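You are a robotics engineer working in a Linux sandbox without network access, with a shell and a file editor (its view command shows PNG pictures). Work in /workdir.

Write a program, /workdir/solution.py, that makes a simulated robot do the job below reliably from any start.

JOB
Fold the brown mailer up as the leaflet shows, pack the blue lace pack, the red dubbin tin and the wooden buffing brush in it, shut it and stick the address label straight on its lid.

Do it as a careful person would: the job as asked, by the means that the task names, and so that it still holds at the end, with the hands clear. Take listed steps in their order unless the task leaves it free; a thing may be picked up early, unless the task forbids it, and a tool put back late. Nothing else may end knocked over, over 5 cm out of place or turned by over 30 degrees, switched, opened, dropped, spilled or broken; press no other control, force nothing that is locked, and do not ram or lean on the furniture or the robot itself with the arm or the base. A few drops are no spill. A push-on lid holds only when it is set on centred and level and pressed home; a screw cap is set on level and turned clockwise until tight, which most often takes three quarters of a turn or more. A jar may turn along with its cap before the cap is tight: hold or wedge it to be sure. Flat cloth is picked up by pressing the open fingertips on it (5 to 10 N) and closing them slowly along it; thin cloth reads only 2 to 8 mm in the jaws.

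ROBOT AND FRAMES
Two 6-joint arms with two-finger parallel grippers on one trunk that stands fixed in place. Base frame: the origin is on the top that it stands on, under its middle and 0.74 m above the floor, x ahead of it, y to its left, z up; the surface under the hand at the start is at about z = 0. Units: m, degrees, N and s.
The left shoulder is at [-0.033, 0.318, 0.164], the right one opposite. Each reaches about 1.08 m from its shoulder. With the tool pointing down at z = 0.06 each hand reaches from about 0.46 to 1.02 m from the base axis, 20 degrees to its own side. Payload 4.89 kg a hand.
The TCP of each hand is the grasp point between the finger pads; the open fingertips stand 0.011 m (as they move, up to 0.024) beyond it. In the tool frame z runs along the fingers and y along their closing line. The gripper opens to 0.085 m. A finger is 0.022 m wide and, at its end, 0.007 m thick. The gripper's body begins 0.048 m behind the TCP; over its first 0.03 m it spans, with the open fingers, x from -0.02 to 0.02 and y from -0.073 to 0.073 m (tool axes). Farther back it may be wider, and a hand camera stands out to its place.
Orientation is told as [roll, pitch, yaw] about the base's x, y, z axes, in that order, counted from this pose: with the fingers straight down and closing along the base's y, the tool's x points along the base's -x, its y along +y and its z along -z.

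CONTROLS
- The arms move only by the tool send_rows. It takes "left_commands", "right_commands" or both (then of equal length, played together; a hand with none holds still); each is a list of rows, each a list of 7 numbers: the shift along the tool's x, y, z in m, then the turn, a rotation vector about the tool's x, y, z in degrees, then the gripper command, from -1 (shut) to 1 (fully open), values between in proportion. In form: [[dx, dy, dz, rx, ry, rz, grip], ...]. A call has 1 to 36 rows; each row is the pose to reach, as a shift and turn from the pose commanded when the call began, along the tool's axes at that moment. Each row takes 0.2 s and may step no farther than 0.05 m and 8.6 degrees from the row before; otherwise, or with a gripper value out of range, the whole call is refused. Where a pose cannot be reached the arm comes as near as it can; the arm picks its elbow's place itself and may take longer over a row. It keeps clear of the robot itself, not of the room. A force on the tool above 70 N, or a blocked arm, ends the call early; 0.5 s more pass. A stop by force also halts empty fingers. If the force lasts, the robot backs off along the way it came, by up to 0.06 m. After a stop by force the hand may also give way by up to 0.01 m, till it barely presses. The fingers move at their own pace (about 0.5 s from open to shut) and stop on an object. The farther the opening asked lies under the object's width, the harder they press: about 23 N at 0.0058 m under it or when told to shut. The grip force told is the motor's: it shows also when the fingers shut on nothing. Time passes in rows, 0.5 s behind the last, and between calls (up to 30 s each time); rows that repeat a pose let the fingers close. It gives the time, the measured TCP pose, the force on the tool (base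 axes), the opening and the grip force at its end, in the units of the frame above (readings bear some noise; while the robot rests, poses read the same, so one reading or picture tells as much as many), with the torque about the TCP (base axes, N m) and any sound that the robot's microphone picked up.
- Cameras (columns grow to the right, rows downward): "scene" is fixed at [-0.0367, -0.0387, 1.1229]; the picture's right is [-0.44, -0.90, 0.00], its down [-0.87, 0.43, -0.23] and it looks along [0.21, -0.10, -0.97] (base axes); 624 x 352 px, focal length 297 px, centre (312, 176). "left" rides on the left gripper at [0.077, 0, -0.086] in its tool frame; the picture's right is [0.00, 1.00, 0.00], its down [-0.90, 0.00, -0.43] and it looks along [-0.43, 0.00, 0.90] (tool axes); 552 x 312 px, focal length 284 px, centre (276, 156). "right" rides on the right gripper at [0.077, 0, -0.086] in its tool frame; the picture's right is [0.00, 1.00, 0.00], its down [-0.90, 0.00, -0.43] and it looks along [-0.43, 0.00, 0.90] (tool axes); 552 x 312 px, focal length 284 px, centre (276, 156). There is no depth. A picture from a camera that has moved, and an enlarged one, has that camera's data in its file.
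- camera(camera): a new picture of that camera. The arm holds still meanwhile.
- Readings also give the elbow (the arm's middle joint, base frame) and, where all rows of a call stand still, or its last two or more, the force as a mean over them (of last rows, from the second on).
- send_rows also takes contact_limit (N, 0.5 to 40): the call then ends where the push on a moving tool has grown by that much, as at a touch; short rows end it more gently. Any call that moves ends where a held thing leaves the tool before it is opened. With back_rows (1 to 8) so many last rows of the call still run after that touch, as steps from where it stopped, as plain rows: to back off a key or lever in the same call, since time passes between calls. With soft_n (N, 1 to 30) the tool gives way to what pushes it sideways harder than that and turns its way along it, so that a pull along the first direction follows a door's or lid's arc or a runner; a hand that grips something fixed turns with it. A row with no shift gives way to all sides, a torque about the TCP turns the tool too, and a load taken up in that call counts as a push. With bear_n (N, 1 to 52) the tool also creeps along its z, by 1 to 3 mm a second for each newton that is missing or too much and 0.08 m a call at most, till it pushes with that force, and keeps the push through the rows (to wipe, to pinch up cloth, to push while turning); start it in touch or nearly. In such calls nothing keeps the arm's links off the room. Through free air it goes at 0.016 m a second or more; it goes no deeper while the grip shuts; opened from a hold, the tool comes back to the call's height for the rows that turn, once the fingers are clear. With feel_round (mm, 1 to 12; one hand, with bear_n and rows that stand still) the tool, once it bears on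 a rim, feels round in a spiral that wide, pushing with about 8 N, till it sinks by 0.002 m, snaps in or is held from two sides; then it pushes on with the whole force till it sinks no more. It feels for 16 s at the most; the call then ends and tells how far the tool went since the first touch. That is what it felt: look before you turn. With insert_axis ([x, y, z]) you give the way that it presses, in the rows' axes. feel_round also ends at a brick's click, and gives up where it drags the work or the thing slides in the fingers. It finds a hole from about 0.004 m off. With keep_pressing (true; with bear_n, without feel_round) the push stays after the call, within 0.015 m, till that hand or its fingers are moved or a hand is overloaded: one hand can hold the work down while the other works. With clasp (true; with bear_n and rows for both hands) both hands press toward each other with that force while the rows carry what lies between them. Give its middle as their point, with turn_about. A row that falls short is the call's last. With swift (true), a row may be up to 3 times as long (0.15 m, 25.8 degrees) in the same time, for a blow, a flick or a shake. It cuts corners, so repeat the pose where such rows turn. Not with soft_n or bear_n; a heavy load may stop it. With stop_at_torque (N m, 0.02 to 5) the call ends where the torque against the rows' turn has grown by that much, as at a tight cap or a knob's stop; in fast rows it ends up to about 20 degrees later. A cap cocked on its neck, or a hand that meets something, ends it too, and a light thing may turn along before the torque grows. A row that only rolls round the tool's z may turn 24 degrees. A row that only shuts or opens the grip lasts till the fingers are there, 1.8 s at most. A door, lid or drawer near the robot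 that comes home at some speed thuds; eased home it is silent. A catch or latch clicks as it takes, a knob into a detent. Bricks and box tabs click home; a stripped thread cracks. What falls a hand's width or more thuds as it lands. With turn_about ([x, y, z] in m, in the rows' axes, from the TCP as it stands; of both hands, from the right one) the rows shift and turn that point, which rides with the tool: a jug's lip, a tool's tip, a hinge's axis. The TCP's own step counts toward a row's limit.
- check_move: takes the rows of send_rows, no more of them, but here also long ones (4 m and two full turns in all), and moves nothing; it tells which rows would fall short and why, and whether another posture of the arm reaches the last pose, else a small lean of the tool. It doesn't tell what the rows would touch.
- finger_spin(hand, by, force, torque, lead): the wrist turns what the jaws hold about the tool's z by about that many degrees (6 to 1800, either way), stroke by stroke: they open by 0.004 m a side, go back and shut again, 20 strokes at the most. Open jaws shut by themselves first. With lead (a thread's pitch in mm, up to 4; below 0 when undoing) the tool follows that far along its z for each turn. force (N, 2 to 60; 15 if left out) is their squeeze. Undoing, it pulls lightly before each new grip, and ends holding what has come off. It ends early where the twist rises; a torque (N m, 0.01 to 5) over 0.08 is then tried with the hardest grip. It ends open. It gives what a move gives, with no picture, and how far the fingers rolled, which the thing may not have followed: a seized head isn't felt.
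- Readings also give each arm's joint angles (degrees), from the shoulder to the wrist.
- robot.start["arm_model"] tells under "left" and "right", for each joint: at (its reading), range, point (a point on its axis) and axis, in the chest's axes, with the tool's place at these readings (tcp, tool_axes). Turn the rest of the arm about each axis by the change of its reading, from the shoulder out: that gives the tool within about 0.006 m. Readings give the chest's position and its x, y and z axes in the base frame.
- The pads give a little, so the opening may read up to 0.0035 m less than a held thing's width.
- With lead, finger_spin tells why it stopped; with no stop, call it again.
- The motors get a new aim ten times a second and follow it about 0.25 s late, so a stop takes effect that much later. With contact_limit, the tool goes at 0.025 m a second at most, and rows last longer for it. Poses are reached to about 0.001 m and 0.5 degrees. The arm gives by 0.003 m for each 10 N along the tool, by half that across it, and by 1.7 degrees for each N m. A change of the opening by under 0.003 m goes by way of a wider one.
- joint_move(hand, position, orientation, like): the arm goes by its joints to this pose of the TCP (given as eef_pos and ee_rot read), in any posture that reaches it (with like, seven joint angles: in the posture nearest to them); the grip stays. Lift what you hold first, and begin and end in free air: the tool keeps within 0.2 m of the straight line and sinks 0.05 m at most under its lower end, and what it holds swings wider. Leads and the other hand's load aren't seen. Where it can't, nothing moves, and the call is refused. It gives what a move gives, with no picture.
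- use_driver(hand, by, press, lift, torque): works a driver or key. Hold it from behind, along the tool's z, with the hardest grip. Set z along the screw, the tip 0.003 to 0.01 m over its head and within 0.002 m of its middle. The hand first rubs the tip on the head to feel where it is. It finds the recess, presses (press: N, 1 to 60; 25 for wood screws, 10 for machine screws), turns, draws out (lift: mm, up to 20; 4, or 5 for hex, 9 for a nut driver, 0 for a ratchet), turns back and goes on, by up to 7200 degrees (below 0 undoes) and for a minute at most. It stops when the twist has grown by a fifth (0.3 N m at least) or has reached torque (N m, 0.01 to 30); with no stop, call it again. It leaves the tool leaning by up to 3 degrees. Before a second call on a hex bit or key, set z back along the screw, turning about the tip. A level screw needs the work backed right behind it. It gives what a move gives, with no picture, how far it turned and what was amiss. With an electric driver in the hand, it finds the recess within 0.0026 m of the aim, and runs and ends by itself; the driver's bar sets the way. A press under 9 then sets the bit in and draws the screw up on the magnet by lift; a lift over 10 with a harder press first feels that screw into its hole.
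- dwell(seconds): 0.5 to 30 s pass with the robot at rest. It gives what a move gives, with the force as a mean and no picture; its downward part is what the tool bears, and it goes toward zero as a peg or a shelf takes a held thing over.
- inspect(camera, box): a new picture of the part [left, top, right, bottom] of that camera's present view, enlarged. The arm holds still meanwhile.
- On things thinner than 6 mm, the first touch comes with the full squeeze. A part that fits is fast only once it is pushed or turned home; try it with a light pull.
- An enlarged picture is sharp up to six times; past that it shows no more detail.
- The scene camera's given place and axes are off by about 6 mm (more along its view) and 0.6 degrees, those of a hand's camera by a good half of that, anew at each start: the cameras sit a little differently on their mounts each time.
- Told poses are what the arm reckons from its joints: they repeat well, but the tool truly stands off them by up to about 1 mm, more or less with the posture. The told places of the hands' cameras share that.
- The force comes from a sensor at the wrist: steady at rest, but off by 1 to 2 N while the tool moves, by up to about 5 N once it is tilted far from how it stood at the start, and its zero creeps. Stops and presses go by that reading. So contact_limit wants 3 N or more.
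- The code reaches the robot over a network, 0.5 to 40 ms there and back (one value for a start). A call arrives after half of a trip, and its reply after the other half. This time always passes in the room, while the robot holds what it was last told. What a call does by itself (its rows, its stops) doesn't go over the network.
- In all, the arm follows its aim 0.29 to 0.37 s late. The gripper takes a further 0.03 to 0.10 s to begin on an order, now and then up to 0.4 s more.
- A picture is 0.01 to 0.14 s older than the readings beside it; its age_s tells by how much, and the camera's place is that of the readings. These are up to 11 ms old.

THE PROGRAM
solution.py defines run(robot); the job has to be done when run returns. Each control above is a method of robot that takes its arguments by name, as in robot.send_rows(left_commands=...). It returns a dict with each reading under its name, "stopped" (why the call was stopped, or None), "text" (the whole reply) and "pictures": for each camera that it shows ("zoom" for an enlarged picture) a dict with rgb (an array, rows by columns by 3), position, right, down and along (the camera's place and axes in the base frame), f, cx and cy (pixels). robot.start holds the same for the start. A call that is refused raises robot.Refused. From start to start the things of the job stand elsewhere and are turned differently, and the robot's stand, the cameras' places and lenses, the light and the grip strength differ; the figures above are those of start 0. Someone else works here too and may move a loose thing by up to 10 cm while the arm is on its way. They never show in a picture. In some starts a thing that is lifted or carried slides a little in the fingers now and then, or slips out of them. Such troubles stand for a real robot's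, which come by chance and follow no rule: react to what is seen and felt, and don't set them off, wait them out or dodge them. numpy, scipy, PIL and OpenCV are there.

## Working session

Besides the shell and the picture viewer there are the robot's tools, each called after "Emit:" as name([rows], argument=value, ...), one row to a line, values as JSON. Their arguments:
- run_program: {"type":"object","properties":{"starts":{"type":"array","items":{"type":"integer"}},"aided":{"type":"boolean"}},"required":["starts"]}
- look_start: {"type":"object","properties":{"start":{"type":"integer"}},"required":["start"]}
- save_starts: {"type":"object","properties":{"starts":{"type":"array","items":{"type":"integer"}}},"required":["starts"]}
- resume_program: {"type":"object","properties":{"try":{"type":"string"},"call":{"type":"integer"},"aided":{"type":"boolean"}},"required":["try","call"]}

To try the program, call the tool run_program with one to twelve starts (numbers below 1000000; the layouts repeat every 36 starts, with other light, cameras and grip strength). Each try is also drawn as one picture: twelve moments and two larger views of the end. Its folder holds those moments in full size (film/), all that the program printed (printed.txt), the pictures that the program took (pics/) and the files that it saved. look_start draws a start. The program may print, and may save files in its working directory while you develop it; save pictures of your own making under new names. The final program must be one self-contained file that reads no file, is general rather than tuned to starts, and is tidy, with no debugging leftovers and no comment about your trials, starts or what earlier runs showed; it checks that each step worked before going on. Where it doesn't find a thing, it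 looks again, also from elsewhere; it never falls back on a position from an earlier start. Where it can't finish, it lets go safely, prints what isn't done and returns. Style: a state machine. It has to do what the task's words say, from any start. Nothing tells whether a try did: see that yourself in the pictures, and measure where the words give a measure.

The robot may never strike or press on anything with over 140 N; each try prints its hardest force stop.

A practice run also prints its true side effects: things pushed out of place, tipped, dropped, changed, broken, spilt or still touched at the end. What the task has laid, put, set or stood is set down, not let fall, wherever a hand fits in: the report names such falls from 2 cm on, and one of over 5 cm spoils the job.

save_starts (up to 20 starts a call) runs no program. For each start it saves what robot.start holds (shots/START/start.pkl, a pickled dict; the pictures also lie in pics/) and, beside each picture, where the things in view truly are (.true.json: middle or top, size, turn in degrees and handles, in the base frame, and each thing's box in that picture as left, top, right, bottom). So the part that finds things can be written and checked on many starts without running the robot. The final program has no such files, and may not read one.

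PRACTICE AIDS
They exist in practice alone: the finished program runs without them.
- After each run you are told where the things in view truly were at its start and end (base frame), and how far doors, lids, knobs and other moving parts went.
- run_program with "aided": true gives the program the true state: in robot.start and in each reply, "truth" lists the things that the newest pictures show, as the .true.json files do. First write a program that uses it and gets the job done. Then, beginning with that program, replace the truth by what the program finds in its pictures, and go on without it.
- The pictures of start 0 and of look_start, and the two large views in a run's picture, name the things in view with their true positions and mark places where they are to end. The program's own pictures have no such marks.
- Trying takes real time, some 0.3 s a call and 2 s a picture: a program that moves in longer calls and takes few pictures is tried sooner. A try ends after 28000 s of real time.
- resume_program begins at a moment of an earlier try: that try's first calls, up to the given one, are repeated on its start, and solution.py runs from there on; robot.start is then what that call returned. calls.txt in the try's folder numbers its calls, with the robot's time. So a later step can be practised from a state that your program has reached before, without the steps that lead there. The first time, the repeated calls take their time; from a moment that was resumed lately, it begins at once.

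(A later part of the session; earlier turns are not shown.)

```bash
cd /workdir; cat src/d_plan.py
```

```text
# --------------------------------------------------------------------------
# Planning
# --------------------------------------------------------------------------

TIGHT, ROOMY = 6.0, 30.0  # the least clearance taken, and one beyond which more is no better
MAST = [Box(np.eye(4), (-48, -48, 0), (48, 48, 70)), Box(np.eye(4), (-95, -32, 65), (85, 32, 118)),
        Box(pose((0, 0, 100), rot(Y, -9.6)), (-22, -22, 0), (22, 22, 1000))]
CEILING = 690.0  # the arms stay under any shelf over the table
FOOT_RADIUS, SHOULDER_SWEEP = 70.0, 225.0


class Room:
    """What is known of the things on the table."""

    def __init__(self):
        self.mailer, self.folds = None, {}
        self.goods, self.label = {}, None
        self.blocks = {}  # name: Box
        self.table = np.zeros((2, 2))  # its lowest and highest x and y
        self.walls = np.zeros((2, 2))  # the same for the space that the arms may use
        self.headroom = 0.0  # the hands keep above this while the table is not known

    def card(self):
        return [] if self.mailer is None else mailer_boxes(self.mailer, [self.folds])

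    def wall_distance(self, points):
        x, y = points[..., 0], points[..., 1]
        (x0, y0), (x1, y1) = np.float32(self.walls)
        return np.minimum(np.minimum(x - x0, x1 - x), np.minimum(y - y0, y1 - y))

    def arm_gap(self, balls, ignore=()):
        """An arm's distance from itself, the walls, the table and all that stands on it but the mailer."""
        boxes = MAST + [box for name, box in self.blocks.items() if name not in ignore]
        gaps = np.minimum(box_distance(boxes, balls), self.wall_distance(balls))
        heights = balls[..., LINKS, 2]
        gaps[..., LINKS] = np.minimum(gaps[..., LINKS], np.minimum(heights, CEILING - heights))
        if self.headroom:
            gaps[..., WRIST_ON] = np.minimum(gaps[..., WRIST_ON], balls[..., WRIST_ON, 2] - self.headroom)
        return np.nan_to_num(np.minimum(own_gap(balls), (gaps - ARM_RADII)[..., MOVING].min(-1)), nan=-np.inf)

    def travel_gap(self, hand, q, gap, other, boxes, load=None):
        """The clearance of an arm on its way, with a load (balls in the tool's frame, radius)."""
        T, balls = arm_shape(hand, q, gap)
        moving, radii = balls[..., MOVING, :], ARM_RADII[MOVING]
        clear = np.minimum(self.arm_gap(balls), arms_gap(balls, other))
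        clear = np.minimum(clear, np.minimum(box_gap(boxes, moving, radii), (moving[..., 2] - radii).min(-1)))
        if load is not None:
            held, radii = np.float32(apply(T, load[0])), np.full(len(load[0]), load[1])
            boxes = boxes + MAST + list(self.blocks.values())
            for each in (box_gap(boxes, held, radii), ball_gap(held, radii, other, ARM_RADII),
                         ball_gap(held, radii, balls[..., :19, :], ARM_RADII[:19]), (held[..., 2] - radii).min(-1)):
                clear = np.minimum(clear, each)
        return clear

    def on_table(self, frames, points, margin):
        places = apply(frames, points)[..., :2]
        return ((places > self.table[0] + margin) & (places < self.table[1] - margin)).all((-1, -2))

    def mailer_gap(self, frames, rim):
        """For the mailer at each of these frames: its clearance, and how much of
        it lies flat in the slit under the robot's feet."""
        points = np.float32(apply(frames, rim))
        feet = np.minimum(np.hypot(points[..., 0] - SHOULDER[0], np.abs(points[..., 1]) + SHOULDER[1]) - FOOT_RADIUS,
                          box_distance(MAST, points))
        gap = np.minimum(box_distance(self.blocks.values(), points), self.wall_distance(points)).min(-1)
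        raised = rim[:, 2] > 2 * CARD
        if raised.any():
            gap = np.minimum(gap, feet[..., raised].min(-1))
        steady = self.on_table(frames, rim.mean(0)[None], 45) & self.on_table(frames, np.zeros((1, 3)), 15)
        return np.where(steady, gap, -np.inf), (feet <= 5).mean(-1)


def swings_freely(hand, frames, rim):
    """Whether an arm's shoulder can swing past the mailer, at each of these frames."""
    tall = apply(frames, rim[rim[:, 2] > 95])[..., :2]
    return (norm(tall - SWUNG_AWAY[hand][0, :2]) > SHOULDER_SWEEP).all(-1)


def stroke_balls(room, hand, frames, keys, boxes=(), ignore=()):
    """An arm's balls along keys, given in each of these frames, and its least clearance.
    The blocks `boxes`, given in the same frame as the keys, count for all but the gripper."""
    balls = np.zeros((len(frames), len(keys), len(ARM), 3), np.float32)
    clear = np.full(len(frames), -np.inf)
    if not len(frames):
        return balls, clear
    q = joints(hand, frames[:, None] @ np.array([T for T, _ in keys]))
    reached = np.isfinite(q).all((1, 2)) & (np.abs(np.diff(q, axis=1)) < 100).all((1, 2))
    if reached.any():
        balls[reached] = shape = arm_shape(hand, q[reached], np.array([gap for _, gap in keys]))[1]
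        local = apply(np.float32(inv(frames[reached]))[:, None], shape[..., LINKS, :])
        clear[reached] = np.minimum(room.arm_gap(shape, ignore), box_gap(boxes, local, ARM_RADII[LINKS])).min(1)
    return balls, clear


def thinned(keys):
    """The keys that differ enough from the one before to be worth checking."""
    kept = keys[:1]
    for T, gap in keys[1:]:
        if norm(apply(T, [(0, 0, 0), (80, 0, -HAND)]) - apply(kept[-1][0], [(0, 0, 0), (80, 0, -HAND)])).max() > 35:
            kept.append((T, gap))
    return kept + keys[-1:]


def cramp(clear, least):
    """The cost of a small clearance, in mm of dragging."""
    return np.where(clear >= least, 12 * np.maximum(ROOMY - np.maximum(clear, least), 0), np.inf)


class Way:
    """A step with the hands chosen for it and their strokes."""

    def __init__(self, step, hand, work, helps):
        self.step, self.hand, self.helper, self.work, self.helps = step, hand, OTHER[hand], work, helps
        self.legs = work.legs


def rate_work(room, step, hand, work, frames, least):
    """The working arm's balls and its clearance, for the mailer at each frame."""
    balls, clear = stroke_balls(room, hand, frames, thinned(work.keys()), step.before)
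    fits = np.flatnonzero(clear >= least)
    clear[fits[np.isnan(joints(hand, frames[fits, None] @ np.array([T for T, _ in work.keys()]))).any((1, 2))]] = -np.inf
    for (leg, k), boxes in step.moments.items():
        fits = clear >= least
        clear[fits] = np.minimum(clear[fits], stroke_balls(room, hand, frames[fits], [work.legs[leg][k]], boxes)[1])
    fits = clear >= least
    if work.fetch:
        fetching = stroke_balls(room, hand, np.eye(4)[None], work.fetch.keys())[0]
        local = apply(inv(frames[fits])[:, None], fetching[..., WRIST_ON, :])
        clear[fits] = np.minimum(clear[fits], box_gap(step.before, local, ARM_RADII[WRIST_ON]).min(1))
    if not step.helps:
        clear[fits] = np.minimum(clear[fits], arms_gap(balls[fits], SWUNG_AWAY[OTHER[hand]]).min(1))
    return balls, clear


def rate_step(room, steps, frames, least, limit=np.inf):
    """For the mailer at each frame: the cost of the best way among these steps, and that way."""
    best, ways = np.zeros(len(frames)) + limit, [None] * len(frames)
    for step in steps:
        gaps, buried = zip(*(room.mailer_gap(frames, rim) for rim in step.rims))
        place_cost = step.cost + cramp(np.min(gaps, 0), least) / 2 + 1500 * np.max(buried, 0)
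        for hand in HANDS:
            place_cost[~swings_freely(hand, frames, step.rims[-1])] += 100 if step.helps else np.inf
        for hand in HANDS:
            works = [work for work in step.work if hand in work.hands]
            index = np.flatnonzero((place_cost < best) & bool(works))
            floor, holds = place_cost[index], {}
            for job, (strokes, during) in step.helps.items():
                holds[job] = [stroke_balls(room, OTHER[hand], frames[index], thinned(stroke.keys()[:-2]),
                                           step.before if during else step.boxes) for stroke in strokes]
                for stroke, (_, clear) in zip(strokes, holds[job]):
                    clear[~room.on_table(frames[index], stroke.bears, 20)] = -np.inf
                floor = floor + cramp(np.max([clear for _, clear in holds[job]], 0), least)
            for work in works:
                rows = np.flatnonzero((floor + work.cost < best[index]) & room.on_table(frames[index], work.bears, 8))
                if not len(rows):
                    continue
                balls, clear = rate_work(room, step, hand, work, frames[index[rows]], least)
                cost, picks = place_cost[index[rows]] + work.cost + cramp(clear, least), {}
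                for job, (strokes, during) in step.helps.items():
                    alive = np.flatnonzero(cost < best[index[rows]])
                    near = stroke_balls(room, hand, frames[index[rows[alive]]], thinned(work.keys(during)))[0] \
                        if during else balls[alive]
                    costs = np.full((len(strokes), len(rows)), np.inf)
                    for k, (held, clear) in enumerate(holds[job]):
                        held, clear = held[rows[alive]], clear[rows[alive]]
                        fits = cramp(clear, least) + strokes[k].cost < costs[:, alive].min(0)
                        for working, moment in ((near, -1), (near if during else near[:, [0, -1]], 0)):
                            clear[fits] = np.minimum(clear[fits], arms_gap(working[fits], held[fits, moment, None]).min(1))
                            fits &= clear >= least
                        costs[k, alive[fits]] = cramp(clear[fits], least) + strokes[k].cost
                    cost, picks[job] = cost + costs.min(0), [strokes[k] for k in costs.argmin(0)]
                for k in np.flatnonzero(cost < best[index[rows]]):
                    best[index[rows[k]]] = cost[k]
                    ways[index[rows[k]]] = Way(step, hand, work, {job: picks[job][k] for job in picks})
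    return np.where([way is None for way in ways], np.inf, best), ways


def rate_fetch(room, hand, stroke, ignore):
    """The cost of a stroke, given in the base frame, on a thing that stays where it is."""
    balls, clear = stroke_balls(room, hand, np.eye(4)[None], stroke.keys(), ignore=ignore)
    return float(cramp(min(clear[0], arms_gap(balls, SWUNG_AWAY[OTHER[hand]]).min()), TIGHT)) + stroke.cost


def folding_steps(room, folds):
    """The steps that may come next on the way from the blank to the open box."""
    if "front wall" not in folds:
        return front_wall_steps(folds)
    if "back wall" not in folds:
        return lid_lifting_steps(folds)
    if folds["back wall"] < 60:
        return back_wall_steps(folds)
    return [step for side in SIDES if f"{side} inner wall" not in folds for step in side_steps(folds, side)]


def packing_steps(room, folds):
    """The step that packs the next of the goods."""
    for name in GOODS:
        if name not in folds:
            picks = [stroke.changed(room.goods[name]) for stroke in goods_picks(name)]
            fetches = [min(((pick, hand, rate_fetch(room, hand, pick, ("board", name))) for pick in picks),
                           key=lambda fetch: fetch[2]) for hand in HANDS]
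            return [Step("pack", folds, [goods_placing(name).after(*fetch) for fetch in fetches], {END: {name: True}})]
    return []


def label_steps(room, folds):
    """The label may be taken by either free corner, and read from the front or else from the back."""
    steps = []
    for s in (1, -1):
        options = []
        for hand, aside, camera, bend in itertools.product(HANDS, (0, 30, -25, 60), (90, -90), (12, 35)):
            peel = label_peel(aside, camera, bend).on_side(s).changed(room.label)
            options.append((rate_fetch(room, hand, peel, ("label", "feeder")), hand, peel, aside, camera))
        for turn in (0, 180):
            goal = lying(*LABEL_AT[:2], turn, LABEL_AT[2])
            lays = [label_lay(aside, camera).on_side(s).changed(goal).after(peel, hand, cost)
                    for cost, hand, peel, aside, camera in sorted(options, key=lambda option: option[0])[:6]]
            steps.append(Step("label", folds, lays, {END: {"label": True}}, 4 * turn,
                              hold=(label_holds(s, goal), ("free", "leave"))))
    return steps


def closing_steps(room, folds):
    """The steps that may come next on the way from the packed box to the labelled parcel."""
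    wings = [step for side in SIDES if f"{side} lid wing" not in folds for step in wing_steps(folds, side)]
    if wings or "lid" not in folds:
        return wings or shutting_steps(folds)
    if "label" not in folds:
        return label_steps(room, folds)
    return [] if "smoothing" in folds else smoothing_steps(folds)


def in_parts(function, frames, size=1500):
    return np.concatenate([function(frames[k:k + size]) for k in range(0, len(frames), size)], -1)


class DragMap:
    """What it costs to drag the mailer, folded so far, to each cell of a grid of places and turns.
    It sets out from where it lies, or from any cell at the cost that `sources` gives."""

    CELL = np.array([20.0, 20.0, 12.0])
    WEIGHT = np.array([0.5, 0.5, 1.25])
    NEW_GRIP = 120.0

    def __init__(self, room, folds, sources=None):
        self.room, self.grips = room, [(hand, *grip) for grip in drag_grips(folds) for hand in HANDS]
        self.boxes, self.rim = standing_boxes([folds]), mailer_rim(folds)
        here = spot_of(room.mailer)
        low, high = np.minimum(here[:2], (100, -450)) - 60, np.maximum(here[:2], (room.table[1, 0] - 80, 450)) + 60
        first = np.append(np.floor((low - here[:2]) / self.CELL[:2]), 0).astype(int)
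        shape = (*np.ceil((high - low) / self.CELL[:2]).astype(int) + 1, round(360 / self.CELL[2]))
        cells = np.indices(shape).reshape(3, -1).T
        self.spots, count = here + (cells + first) * self.CELL, len(cells)
        if sources is None:
            sources = np.where((cells == -first).all(1), 1.0, np.inf)
        starts = np.flatnonzero(np.isfinite(sources))
        gap, buried = in_parts(lambda f: np.array(room.mailer_gap(f, self.rim)), lying(*self.spots.T))
        free = gap >= np.clip(gap[starts].min() - 1, 0, TIGHT + 4)
        free[starts] = True
        toll = 1 + 6 * buried + np.clip(ROOMY - gap, 0, ROOMY) / 5
        held = np.zeros((len(self.grips), count), bool)
        held[:, free] = [in_parts(lambda f: self.grip_fits(grip, f), lying(*self.spots[free].T)) for grip in self.grips]

        # Layer 0 of the graph is the mailer let go of; each grip has a layer above it.
        self.root = (len(self.grips) + 1) * count
        number = np.full(np.add(shape, (1, 1, 0)), -1)
        number[tuple(cells.T)] = np.arange(count)
        edges = [(np.full(len(starts), self.root), starts, sources[starts])]
        for layer, ((_, _, motion), fits) in enumerate(zip(self.grips, held), 1):
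            cell, fee = np.flatnonzero(fits), np.full(fits.sum(), self.NEW_GRIP / 2)
            edges += [(cell, layer * count + cell, fee), (layer * count + cell, cell, fee)]
            for move in self.moves(motion, self.spots[cell, 2]):
                beside = number[tuple(((cells[cell] + move) % number.shape).T)]
                length = norm(move * self.CELL * self.WEIGHT) * (1 if motion == "free" else 1.5) * toll[beside]
                edges.append([each[fits[beside] & (beside >= 0)]
                              for each in (layer * count + cell, layer * count + beside, length)])
        a, b, length = map(np.concatenate, zip(*edges))
        cost, self.before = dijkstra(sparse.csr_matrix((length, (a, b)), (self.root + 1,) * 2), True, self.root, True)
        self.cost = cost[:count]

    def moves(self, motion, yaws):
        """The steps from cell to cell that a motion allows."""
        if motion in ("free", "slide"):
            moves = np.array(list(itertools.product((-1, 0, 1), (-1, 0, 1), (-1, 0, 1) if motion == "free" else (0,))))
            return moves[moves.any(1)]
        pivot, sense = motion
        before, after = (np.round(rot(Z, yaws + turn * self.CELL[2]) @ pivot / self.CELL) for turn in (0, sense))
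        return [(before - after + sense * Z).astype(int)]

    def grip_fits(self, grip, frames):
        hand, stroke, _ = grip
        balls, clear = stroke_balls(self.room, hand, frames, stroke.legs["come"][-1:], self.boxes)
        fits = (clear > 12) & self.room.on_table(frames, stroke.bears, 35) & swings_freely(OTHER[hand], frames, self.rim)
        fits[fits] = arms_gap(balls[fits], SWUNG_AWAY[OTHER[hand]]).min(1) > 12
        return fits

    def trail(self, goal):
        nodes = [goal]
        while self.before[nodes[-1]] != self.root:
            nodes.append(self.before[nodes[-1]])
        return nodes[::-1]

    def first_haul(self, goal):
        """The first part of the way to a cell, as (hand, stroke, frames of the mailer), or None."""
        for layer, group in itertools.groupby(self.trail(goal), lambda node: node // len(self.spots)):
            if layer:
                hand, stroke, motion = self.grips[layer - 1]
                spots = self.spots[np.array(list(group)) % len(self.spots)]
                spots[:, 2] = np.unwrap(spots[:, 2], period=360)
                spots[1:-1] = (spots[:-2] + 2 * spots[1:-1] + spots[2:]) / 4
                if motion in ("free", "slide"):
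                    return hand, stroke, lying(*spots[:None if motion == "free" else 10].T)
                return hand, stroke, lying(*spots[0]) @ hinge(motion[0], Z, spots[:7, 2] - spots[0, 2])
        return None

    def rate(self, steps, slack=0.0, best=np.inf):
        """The cost of dragging to each cell and doing one of the steps there, and the ways.
        Cells that cost more than the best one by over `slack` are left out."""
        costs, ways = np.full(len(self.cost), np.inf), np.empty(len(self.cost), object)
        order = np.argsort(self.cost)
        for k in range(0, len(order), 500):
            cells = order[k:k + 500][self.cost[order[k:k + 500]] < best + slack]
            if not len(cells):
                break
            costs[cells], ways[cells] = rate_step(self.room, steps, lying(*self.spots[cells].T), TIGHT + 4,
                                                  best + slack - self.cost[cells])
            costs[cells] += self.cost[cells]
            best = min(best, costs[cells].min())
        return costs, ways


def spot_distance(a, b):
    return norm(wrap(a - b, np.array([1e9, 1e9, 360])) * (1, 1, 2.5))


def plan_ahead(room, next_steps, folds, slack, sources=None):
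    """Finds places for all the steps of a stage, so that none leads into a dead end.
    Returns the cell set out from and a list of (a step's result, its spot), or None."""
    groups = [list(group) for _, group in itertools.groupby(next_steps(room, folds), lambda step: step.result)]
    if not groups:
        return sources.argmin(), []
    drags = DragMap(room, folds, sources)
    options = []
    for steps in groups:
        best = min((costs.min() for costs, _ in options), default=np.inf)
        options.append((drags.rate(steps, slack, best)[0], steps[0].result))
    for costs, result in sorted(options, key=lambda option: option[0].min()):
        found = np.isfinite(costs.min()) and plan_ahead(room, next_steps, {**folds, **result}, slack, costs)
        if found:
            return drags.trail(found[0])[0], [(result, drags.spots[found[0]])] + found[1]
    return None


def plan_step(room, steps, content, aim=None):
    """Returns the next haul toward where one of the steps can be done, near the spot `aim`, and
    the way to do it there. The mailer stays where it is if that costs under `content`."""
    def detour(spots):
        return 0 if aim is None else 10 * np.maximum(spot_distance(spots, aim) - 15, 0)

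    (best,), (way,) = rate_step(room, steps, room.mailer[None], TIGHT)
    best += detour(spot_of(room.mailer))
    if best < content:
        return None, way
    drags = DragMap(room, room.folds)
    drags.cost += detour(drags.spots)
    costs, ways = drags.rate(steps, best=best)
    if costs.min() < best:
        return drags.first_haul(costs.argmin()), ways[costs.argmin()]
    if way is None:
        raise Trouble("there is no room for the hands")
    return None, way


def joint_line(a, b):
    return np.linspace(a, b, int((np.abs(b - a) / (2, 2, 2, 4, 4, 7)).max()) + 2)


def find_route(gap_at, start, goal, berth):
    """Joint angles from start to goal that keep clear, or None. Two trees are grown toward each other."""
    ends = np.array([start, goal])
    end_gaps = gap_at(ends)
    scale = np.array([1, 1, 1, 0.6, 0.6, 0.25])

    def clear_part(a, b):
        line = joint_line(a, b)
        wanted = np.minimum((end_gaps - 2 + berth / 44 * norm((line[:, None] - ends) * scale)).min(1), berth)
        return line[:np.argmin(np.append(gap_at(line) >= wanted, False))]

    def joined(a, b):
        return len(clear_part(a, b)) == len(joint_line(a, b))

    def grow(tree, target):
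        branch = min(tree, key=lambda each: norm((each[-1] - target) * scale))
        part = clear_part(branch[-1], target)
        if len(part) > 1:
            tree.append(branch + [part[-1]])
        return len(part) > 1

    chance = np.random.default_rng(0)
    trees = [[start]], [[goal]]
    for attempt in range(250):
        if joined(trees[0][-1][-1], trees[1][-1][-1]):
            break
        spread = min(10 + attempt / 2, 50) * chance.normal(size=6)
        target = np.clip(start + chance.uniform() * (goal - start) + spread - (0, 10, 5, 0, 0, 0), *JOINT_RANGE.T)
        if grow(trees[attempt % 2], target):
            grow(trees[1 - attempt % 2], trees[attempt % 2][-1][-1])
    else:
        return None
    corners = trees[0][-1] + trees[1][-1][::-1]
    route = np.vstack([joint_line(a, b) for a, b in zip(corners, corners[1:])])
    for _ in range(60 * (len(corners) > 2)):
        i, j = np.sort(chance.integers(len(route), size=2))
        if joined(route[i], route[j]):
            route = np.vstack([route[:i], joint_line(route[i], route[j]), route[j + 1:]])
    return route
```

```bash
cd /workdir; cat src/e_rig.py src/f_eyes.py
```

```text
# --------------------------------------------------------------------------
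# Moving the hands
# --------------------------------------------------------------------------

GIVE = 0.3  # mm that the arm yields for each newton along the tool


class Rig:
    """The robot, moved through keys (pose, finger gap) in the base frame."""

    def __init__(self, robot, room):
        self.robot, self.room, self.reading = robot, room, robot.start
        self.aim = {hand: self.at(hand) for hand in HANDS}
        self.gap = {hand: min(self.opening(hand), OPEN) for hand in HANDS}
        self.heard = ""

    def at(self, hand):
        axes = Rotation.from_euler("xyz", self.reading[f"{hand}_ee_rot"], degrees=True).as_matrix() @ DOWN
        return pose(1000 * np.array(self.reading[f"{hand}_eef_pos"]), axes)

    def opening(self, hand):
        return 1000 * self.reading[f"{hand}_finger_gap"]

    def force(self, hand):
        return np.array(self.reading[f"{hand}_contact_force"])

    def balls(self, hand):
        return arm_shape(hand, joints(hand, self.aim[hand]), self.gap[hand])[1]

    def send(self, rows, **options):
        """Plays rows {hand: keys}. Returns whether an asked-for touch ended them."""
        while any(rows.values()):
            count = min(np.argmax([norm(turn_between(self.aim[hand], T)) > 165 for T, _ in keys[:36]] + [True])
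                        for hand, keys in rows.items())
            commands = {f"{hand}_commands": self.commands(hand, keys[:count]) for hand, keys in rows.items()}
            self.reading = self.robot.send_rows(**commands, **options)
            self.heard += self.reading.get("heard", "")
            stopped = self.reading["stopped"] or next(
                (text for name, text in self.reading.items() if "out of reach" in name), None)
            if stopped:
                return self.go_on(stopped, rows, count, options)
            rows = {hand: keys[count:] for hand, keys in rows.items()}
        return False

    def go_on(self, stopped, rows, count, options):
        """Deals with a call that ended early. Card that springs off the fingers ends one, and
        so does a row that falls a little short: after these the rows go on."""
        idle = {hand: [(self.aim[hand], self.gap[hand])] for hand in HANDS if hand not in rows}
        self.aim.update({hand: self.at(hand) for hand in (HANDS if self.reading["stopped"] else rows)})
        if "as was asked" in stopped:
            return True
        short = re.search(r"short by ([\d.]+) m and ([\d.]+)", stopped)
        if "left the tool" not in stopped and not (short and float(short[1]) < 0.011 and float(short[2]) < 5):
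            raise Trouble(f"the arm stopped: {stopped}")
        if any(norm(keys[0][0][:3, 3] - self.aim[hand][:3, 3]) > 2 for hand, keys in idle.items()):
            self.move(idle, 60)
        done = int(re.search(r"\d+|$", stopped)[0] or count) - (not short)
        rest = {hand: keys[done:] for hand, keys in rows.items()}
        self.gap.update({hand: keys[0][1] for hand, keys in rest.items() if keys})
        return self.move(rest, 245, **options)

    def commands(self, hand, keys):
        start, rows = self.aim[hand], []
        for T, gap in keys:
            if abs(gap - self.gap[hand]) > 3.2 or gap == 0:
                self.gap[hand] = gap
            row = (*(inv(start) @ T)[:3, 3] / 1000, *turn_between(start, T), 2 * self.gap[hand] / OPEN - 1)
            rows.append([float(value) for value in row])
            self.aim[hand] = T
        return rows

    def move(self, ways, speed=100.0, settle=0, **options):
        """Moves the hands together through their keys {hand: keys}, at up to speed mm/s."""
        rows = {hand: [(self.aim[hand], self.gap[hand])] for hand in ways}
        for keys in zip(*ways.values()):
            pairs = [(rows[hand][-1], end) for hand, end in zip(ways, keys)]
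            need = max(max(norm(B[:3, 3] - A[:3, 3]) / (0.2 * speed), norm(turn_between(A, B)) / 8.2)
                       for (A, _), (B, _) in pairs)
            count = max(1, int(np.ceil(need - 1e-6)))
            for hand, ((A, a), (B, b)) in zip(ways, pairs):
                rows[hand] += [(blend(A, B, u), a + u * (b - a)) for u in np.arange(1, count + 1) / count]
        return self.send({hand: keys[1:] + keys[-1:] * settle for hand, keys in rows.items()}, **options)

    def nudge(self, hand, shift, speed=30.0, **options):
        return self.move({hand: [(shifted(self.aim[hand], shift), self.gap[hand])]}, speed, **options)

    def fingers(self, hand, gap):
        self.move({hand: [(self.aim[hand], gap)]}, settle=1)

    def dwell(self, seconds):
        self.reading = self.robot.dwell(seconds=seconds)

    def routes(self, moves, load, berth):
        """The routes for moves (hand, joint angles, gap) made one after the other, or None."""
        boxes = self.room.card()
        arms = {hand: (joints(hand, self.aim[hand], 8), self.gap[hand]) for hand in HANDS}
        legs = []
        for hand, q, gap in moves:
            other = arm_shape(OTHER[hand], *arms[OTHER[hand]])[1]
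            if arms_gap(arm_shape(hand, q, gap)[1], other) < -5:
                return None
            legs.append((hand, arms[hand][0], q, max(gap, arms[hand][1]), other))
            arms[hand] = q, gap
        routes = []
        for hand, start, end, gap, other in legs:
            routes.append(find_route(lambda q: self.room.travel_gap(hand, q, gap, other, boxes, load), start, end, berth))
            if routes[-1] is None:
                return None
        return routes

    def follow(self, hand, route, gap):
        poses = arm_shape(hand, route, gap)[0]
        kept = [0]
        for k in range(1, len(poses) - 1):
            A, B = poses[kept[-1]], poses[k + 1]
            if norm(B[:3, 3] - A[:3, 3]) > 96 or norm(turn_between(A, B)) > 16.4 or \
                    np.abs(route[k + 1] - route[kept[-1]])[:5].max() > 14:
                kept.append(k)
        if np.ptp(route, axis=0).max() > 0.01 or gap != self.gap[hand]:
            self.move({hand: [(poses[k], gap) for k in kept[1:] + [-1]]}, 240)

    def rests(self, hand, balls):
        """Postures in which an arm keeps clear of the other one's balls, the nearest first."""
        now = joints(hand, self.aim[hand], 8)
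        postures = np.vstack([now, RESTS + now * (0, 0, 0, 0, 0, 1)])
        boxes = self.room.card()
        clear = self.room.travel_gap(hand, postures[:, None], self.gap[hand], balls, boxes).min(1)
        clear[0] = clear[0] if self.aim[hand][2, 3] > 330 else -np.inf
        cost = cramp(clear, 0) + np.abs(postures - now).max(1)
        return [(hand, postures[k], self.gap[hand]) for k in np.argsort(cost) if np.isfinite(cost[k])]

    def travel(self, strokes, **options):
        if not self.try_travel(strokes, **options):
            raise Trouble("the arms find no clear way")

    def try_travel(self, strokes, load=None, alone=False):
        """Takes hands through free air to the first of their keys {hand: keys}.
        Unless one is to move alone, a hand without keys gets out of their way."""
        goals = {hand: (hand, joints(hand, keys[0][0], 4), keys[0][1]) for hand, keys in strokes.items()}
        if np.isnan([q for _, q, _ in goals.values()]).any():
            return False
        orders = list(itertools.permutations(goals.values())) if alone or len(goals) == 2 else []
        for hand in () if alone else goals:
            last = [goals[OTHER[hand]]] if len(goals) == 2 else []
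            for rest in self.rests(OTHER[hand], key_balls(hand, strokes[hand]))[:4]:
                orders.append([rest, goals[hand], *last])
                orders += [[aside, rest, goals[hand], *last] for aside in self.rests(hand, arm_shape(*rest)[1][None])[:1]]
        for berth, moves in itertools.product((22, 11, 5), orders):
            routes = self.routes(moves, load, berth)
            if routes:
                for (hand, _, gap), route in zip(moves, routes):
                    self.follow(hand, route, gap)
                return True
        return False

    def press(self, hand, on, force):
        """Presses the fingertips down with about this force on what is expected at the key `on`."""
        free = self.force(hand)[2]
        self.move({hand: [(shifted(on[0], -GIVE * force * Z), on[1])]}, 30, settle=1)
        for _ in range(3):
            missing = force - (self.force(hand)[2] - free)
            if abs(missing) < 1.5 + 0.15 * force:
                return
            self.nudge(hand, -GIVE * missing * Z, settle=1)
        raise Trouble("the fingers do not bear where they should")


# --------------------------------------------------------------------------
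# Looking
# --------------------------------------------------------------------------

def camera_pose(picture):
    return pose(1000 * np.array(picture["position"]), np.transpose([picture[k] for k in ("right", "down", "along")]))


def hidden(eye, points, balls, radii):
    """Which points a set of balls hides from the eye."""
    rays, balls = points - eye, balls - eye
    reach = norm(rays)[:, None]
    along = np.clip(rays @ balls.T / reach, 0, reach)
    return (norm(balls) ** 2 - 2 * along * (rays @ balls.T / reach) + along ** 2 < radii ** 2).any(1)


MAST_BALLS = np.vstack([apply(MAST[2].frame, np.linspace(-500, 500, 41)[:, None] * Z),
                        [(0, 0, 25), (-55, 0, 90), (0, 0, 90), (55, 0, 90)]])
MAST_RADII = np.array([24] * 41 + [54, 44, 38, 38])
BESIDE_LENS = np.array([place.get("x", 0) <= 0 for _, place in ARM])


class Looker:
    """Takes pictures, and takes a hand's camera to where it sees a place."""

    def __init__(self, rig, room):
        self.rig, self.room = rig, room
        self.mounts = {hand: inv(rig.at(hand)) @ camera_pose(rig.reading["pictures"][hand]) for hand in HANDS}

    def obstacles(self, camera, arms):
        """The robot's balls and their radii, as they stand in a camera's way."""
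        kept = {hand: BESIDE_LENS | (hand != camera) for hand in HANDS}
        return (np.vstack([MAST_BALLS] + [arms[hand][kept[hand]] for hand in HANDS]),
                np.concatenate([MAST_RADII] + [ARM_RADII[kept[hand]] for hand in HANDS]))

    def go_and_see(self, points, distance, hands=HANDS, unlike=()):
        """Takes a camera to a clear view of the points that is unlike those from these
        camera poses. Returns its hand, or None where no hand gets there."""
        rig, middle, options = self.rig, points.mean(0), []
        for hand in hands:
            poses, costs = [], []
            for camera, lean, share in itertools.product(range(0, 360, 20), (-25, -12, 0, 15), (1, 0.8, 1.25)):
                T = tool((0, 0, 0), camera, lean, camera)
                poses.append(shifted(T, middle - apply(T @ self.mounts[hand], share * distance * Z)))
                costs.append(2 * abs(lean + 15) + 300 * abs(share - 1))
            q = joints(hand, np.array(poses))
            other = rig.balls(OTHER[hand])
            for T, angles, cost in zip(poses, q, costs):
                if np.isfinite(angles).all():
                    balls, eye = arm_shape(hand, angles, OPEN)[1], T @ self.mounts[hand]
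                    covered = hidden(eye[:3, 3], points, *self.obstacles(hand, {hand: balls, OTHER[hand]: other}))
                    cost += 600 * covered.mean() + 150 * (arms_gap(balls, other) < TIGHT)
                    cost += np.abs(angles - joints(hand, rig.aim[hand], 8)).max() / 2
                    cost += sum(5 * max(80 - norm(turn_between(eye, before)), 0) for before in unlike)
                    options.append((cost, hand, T, angles))
        tries = 0
        for _, hand, T, angles in sorted(options, key=lambda option: option[0]):
            if tries < 3 and self.room.travel_gap(hand, angles, OPEN, FAR_OFF, self.room.card()) > 20:
                tries += 1
                if rig.try_travel({hand: [(T, OPEN)]}):
                    return hand
        return None
```

```bash
cd /workdir; cat src/g_job.py
```

```text
# --------------------------------------------------------------------------
# The job, as a state machine
# --------------------------------------------------------------------------

class Job:
    """Each state is a method that returns the next one:

    survey -> plan -> (drag -> plan) -> one of the steps -> verify -> plan ... -> finish

    A Trouble in any of them leads to recover, and from there to plan or to give_up."""

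    def __init__(self, robot):
        self.robot, self.room = robot, Room()
        self.rig = Rig(robot, self.room)
        self.eyes = Eyes(self.rig, self.room)
        self.itinerary, self.way, self.haul, self.hauls_made = [], None, None, 0
        self.steps = {"front wall": self.front_wall, "lift lid": self.lift_lid, "back wall": self.back_wall,
                      "side": self.side, "pack": self.pack, "wing": self.wing, "shut": self.shut,
                      "label": self.label, "smooth": self.smooth}

    def run(self):
        state = self.survey
        while state:
            try:
                state = state()
            except (Trouble, self.robot.Refused) as trouble:
                state = self.recover(trouble)

    # ---- Parts that the states share

    def placed(self, keys):
        return [(self.room.mailer @ T, gap) for T, gap in keys]

    def play(self, hand, keys, speed=80.0, **options):
        return self.rig.move({hand: self.placed(keys)}, speed, **options)

    def arrive(self, strokes, **options):
        self.rig.travel({hand: self.placed(stroke.keys()) for hand, stroke in strokes.items()}, **options)

    def check_in_place(self):
        before = spot_of(self.room.mailer)
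        self.eyes.find_mailer()
        if spot_distance(spot_of(self.room.mailer), before) > 12:
            raise Moved("the mailer has moved")

    def take_hold(self, hand, stroke, force=25.0):
        self.play(hand, stroke.legs["come"])
        if "on" in stroke.legs:
            self.rig.press(hand, self.placed(stroke.legs["on"])[0], force)
        if "shut" in stroke.legs:
            self.rig.fingers(hand, 0)

    def let_go(self, hand, stroke):
        if "shut" in stroke.legs:
            self.rig.fingers(hand, stroke.legs["leave"][0][1])
        self.play(hand, stroke.legs["leave"], 150)

    def begin(self, job="hold", force=25.0):
        """Both hands come to the mailer and the helper takes hold. Returns the working hand and its legs."""
        way = self.way
        self.arrive({way.helper: way.helps[job], way.hand: way.work})
        self.check_in_place()
        self.take_hold(way.helper, way.helps[job], force)
        self.check_in_place()
        return way.hand, way.legs

    def end(self, job="hold"):
        self.let_go(self.way.helper, self.way.helps[job])
        return self.verify

    # ---- The states

    def survey(self):
        self.eyes.survey()
        return self.plan

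    def plan(self):
        room = self.room
        stage = next((steps for steps in (folding_steps, packing_steps, closing_steps) if steps(room, room.folds)), None)
        if stage is None:
            return self.finish
        self.eyes.find_mailer()
        if not self.itinerary:
            found = plan_ahead(room, stage, room.folds, 300) or plan_ahead(room, stage, room.folds, np.inf)
            self.itinerary = found[1] if found else [(None, None)]
        result, aim = self.itinerary[0]
        steps = [step for step in stage(room, room.folds) if result in (None, step.result)]
        self.haul, self.way = plan_step(room, steps, 900 if self.hauls_made else 400, aim)
        if self.haul:
            return self.drag
        self.hauls_made = 0
        return self.steps[self.way.step.name]

    def drag(self):
        rig, (hand, stroke, frames) = self.rig, self.haul
        self.hauls_made += 1
        if self.hauls_made > 16:
            raise Trouble("the mailer does not come to where there is room")
        over, gap = stroke.keys()[0]
        rig.travel({hand: [(frame @ over, gap) for frame in frames]})
        self.check_in_place()
        self.take_hold(hand, stroke, 7 if "push" in stroke.legs else 24)
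        held = inv(self.room.mailer) @ rig.aim[hand]
        if "push" in stroke.legs:
            held[:2, 3] = stroke.legs["push"][0][0][:2, 3]
        rig.move({hand: [(frame @ held, 0.0) for frame in (self.room.mailer, *frames[1:])]}, 90)
        self.room.mailer = frames[-1]
        self.let_go(hand, stroke)
        return self.plan

    def front_wall(self):
        rig, (hand, legs) = self.rig, self.begin(force=30)
        self.play(hand, legs["come"])
        on = self.placed(legs["on"])[0]
        rig.press(hand, on, 5)
        level = (rig.at(hand)[2, 3] - on[0][2, 3]) * Z
        for name, speed in (("aside", 70), ("lift", 12), ("fold", 50), ("leave", 100)):
            rig.move({hand: [(shifted(T, level), gap) for T, gap in self.placed(legs[name])]}, speed)
            if name == "fold":
                rig.dwell(4)
        return self.end()

    def lift_lid(self):
        (hand, legs), helper, helps = self.begin("tip"), self.way.helper, self.way.helps
        self.play(helper, helps["tip"].legs["tip"], 30)
        self.play(hand, legs["come"] + legs["rest"])
        self.play(helper, helps["tip"].legs["shut"], 30)
        self.let_go(helper, helps["tip"])
        self.arrive({helper: helps["floor"]}, alone=True)
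        self.take_hold(helper, helps["floor"])
        self.play(hand, legs["lift"], 125)
        self.rig.dwell(2)
        self.play(hand, legs["leave"], 150)
        return self.end("floor")

    def back_wall(self):
        hand, legs = self.begin()
        self.play(hand, legs["come"] + legs["fold"], 120)
        self.rig.dwell(4)
        self.play(hand, legs["leave"], 150)
        return self.end()

    def side(self):
        (hand, legs), helper, hold = self.begin(), self.way.helper, self.way.helps["hold"]
        self.play(hand, legs["come"] + legs.get("ears", []), 125)
        if "roll" not in legs:
            self.play(hand, legs["leave"], 150)
            return self.end()
        self.play(hand, legs["stand"] + legs["beside"], 130)
        self.play(helper, hold.legs["tip"], 30)
        self.play(hand, legs["under"], 125)
        self.play(helper, hold.legs["shut"], 30)
        self.play(hand, legs["lift"], 125)
        self.play(hand, legs["roll"], 40, settle=2)
        self.play(hand, legs["sink"], 40)
        self.latch(hand, legs["leave"])
        return self.end()

    def latch(self, hand, leave):
        """The fingers bring the tabs over their slots, and the palm presses them home."""
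        rig = self.rig
        rig.heard = ""
        astride = self.placed(leave)[0][0]
        for gap in (8.0, 7.0, 6.0):
            rig.fingers(hand, gap)
            rig.nudge(hand, -22 * Z, 20, settle=6)
            rig.move({hand: [(rig.at(hand), gap)]})
            rig.fingers(hand, 14)
            rig.move({hand: [(astride, 14)]})
            if "click" in rig.heard:
                break
        rig.fingers(hand, 35)
        self.play(hand, leave, 150)
        if "click" not in rig.heard:
            raise Trouble("the tabs did not click")

    def pack(self):
        rig, room, way = self.rig, self.room, self.way
        hand, legs, (name,) = way.hand, way.legs, way.step.result
        rig.travel({hand: way.work.fetch.keys() + self.placed(way.work.keys())})
        planned = room.goods[name]
        self.eyes.find_goods(name, hand)
        if spot_distance(spot_of(room.goods[name]), spot_of(planned)) > 20:
            raise Moved(f"the {name} has moved")
        pick = way.work.fetch.changed(room.goods[name] @ inv(planned)).legs
        rig.move({hand: pick["come"]}, 80)
        rig.fingers(hand, 0)
        rig.move({hand: pick["lift"]}, 80)
        width, length, height = GOODS[name]
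        load = apply(inv(goods_grip(name)), [(0, y, height / 2) for y in np.linspace(-1, 1, 3) * (length - width) / 2]), 28
        self.arrive({hand: way.work}, load=load, alone=True)
        self.eyes.find_mailer()
        self.play(hand, legs["come"], 70)
        self.play(hand, legs["down"], 25, contact_limit=8)
        rig.fingers(hand, width + 7)
        self.play(hand, legs["leave"][1:], 80)
        return self.verify

    def wing(self):
        hand, legs = self.begin()
        self.play(hand, legs["fold"], 70)
        self.rig.dwell(4)
        self.play(hand, legs["leave"], 100)
        return self.end()

    def shut(self):
        rig, (hand, legs) = self.rig, self.begin()
        self.play(hand, legs["take"], 120)
        rig.fingers(hand, 0)
        self.play(hand, legs["crease"], 40)
        rig.dwell(2)
        self.play(hand, legs["ease"], 60)
        rig.fingers(hand, 30)
        for name, speed in (("over", 120), ("guide", 45), ("close", 40)):
            self.play(hand, legs[name], speed)
        rig.dwell(4)
        self.play(hand, legs["leave"], 100)
        return self.end()

    def label(self):
        rig, room, way = self.rig, self.room, self.way
        hand, helper, legs, planned = way.hand, way.helper, way.legs, room.label
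        self.eyes.find_label()
        if spot_distance(spot_of(room.label), spot_of(planned)) > 12:
            raise Moved("the label has moved")
        peel = way.work.fetch.changed(room.label @ inv(planned))
        rig.travel({hand: peel.keys() + self.placed(way.work.keys())})
        self.eyes.find_label(hand)
        rig.move({hand: peel.legs["come"]}, 60)
        rig.fingers(hand, 0)
        rig.move({hand: peel.legs["peel"]}, 30)
        rig.move({hand: peel.legs["leave"]}, 80)
        load = apply(inv(peel.legs["come"][-1][0]) @ room.label, [(x, y, -10) for x in (-25, 25) for y in (-22, 22)]), 38
        self.arrive({hand: way.work}, load=load, alone=True)
        self.eyes.find_mailer()
        self.play(hand, legs["come"] + legs["lay"], 45, settle=2)
        self.arrive({helper: way.helps["hold"]}, alone=True)
        self.take_hold(helper, way.helps["hold"], 15)
        self.play(hand, legs["free"], 15)
        self.play(hand, legs["leave"], 25)
        return self.end()

    def smooth(self):
        rig, hand, legs = self.rig, self.way.hand, self.way.legs
        self.arrive({hand: self.way.work})
        self.check_in_place()
        for T, gap in self.placed(legs["dabs"]):
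            rig.move({hand: [(shifted(T, 14 * Z), gap)]}, 60, settle=2)
            rig.press(hand, (T, gap), 12)
            rig.move({hand: [(shifted(T, 14 * Z), gap)]})
        self.play(hand, legs["leave"])
        return self.verify

    def verify(self):
        self.room.folds.update(self.way.step.result)
        self.itinerary.pop(0)
        self.eyes.verify(self.way.step)
        return self.plan

    def finish(self):
        self.eyes.final()

    def recover(self, trouble):
        self.itinerary = []
        return self.plan if isinstance(trouble, Moved) else None
```

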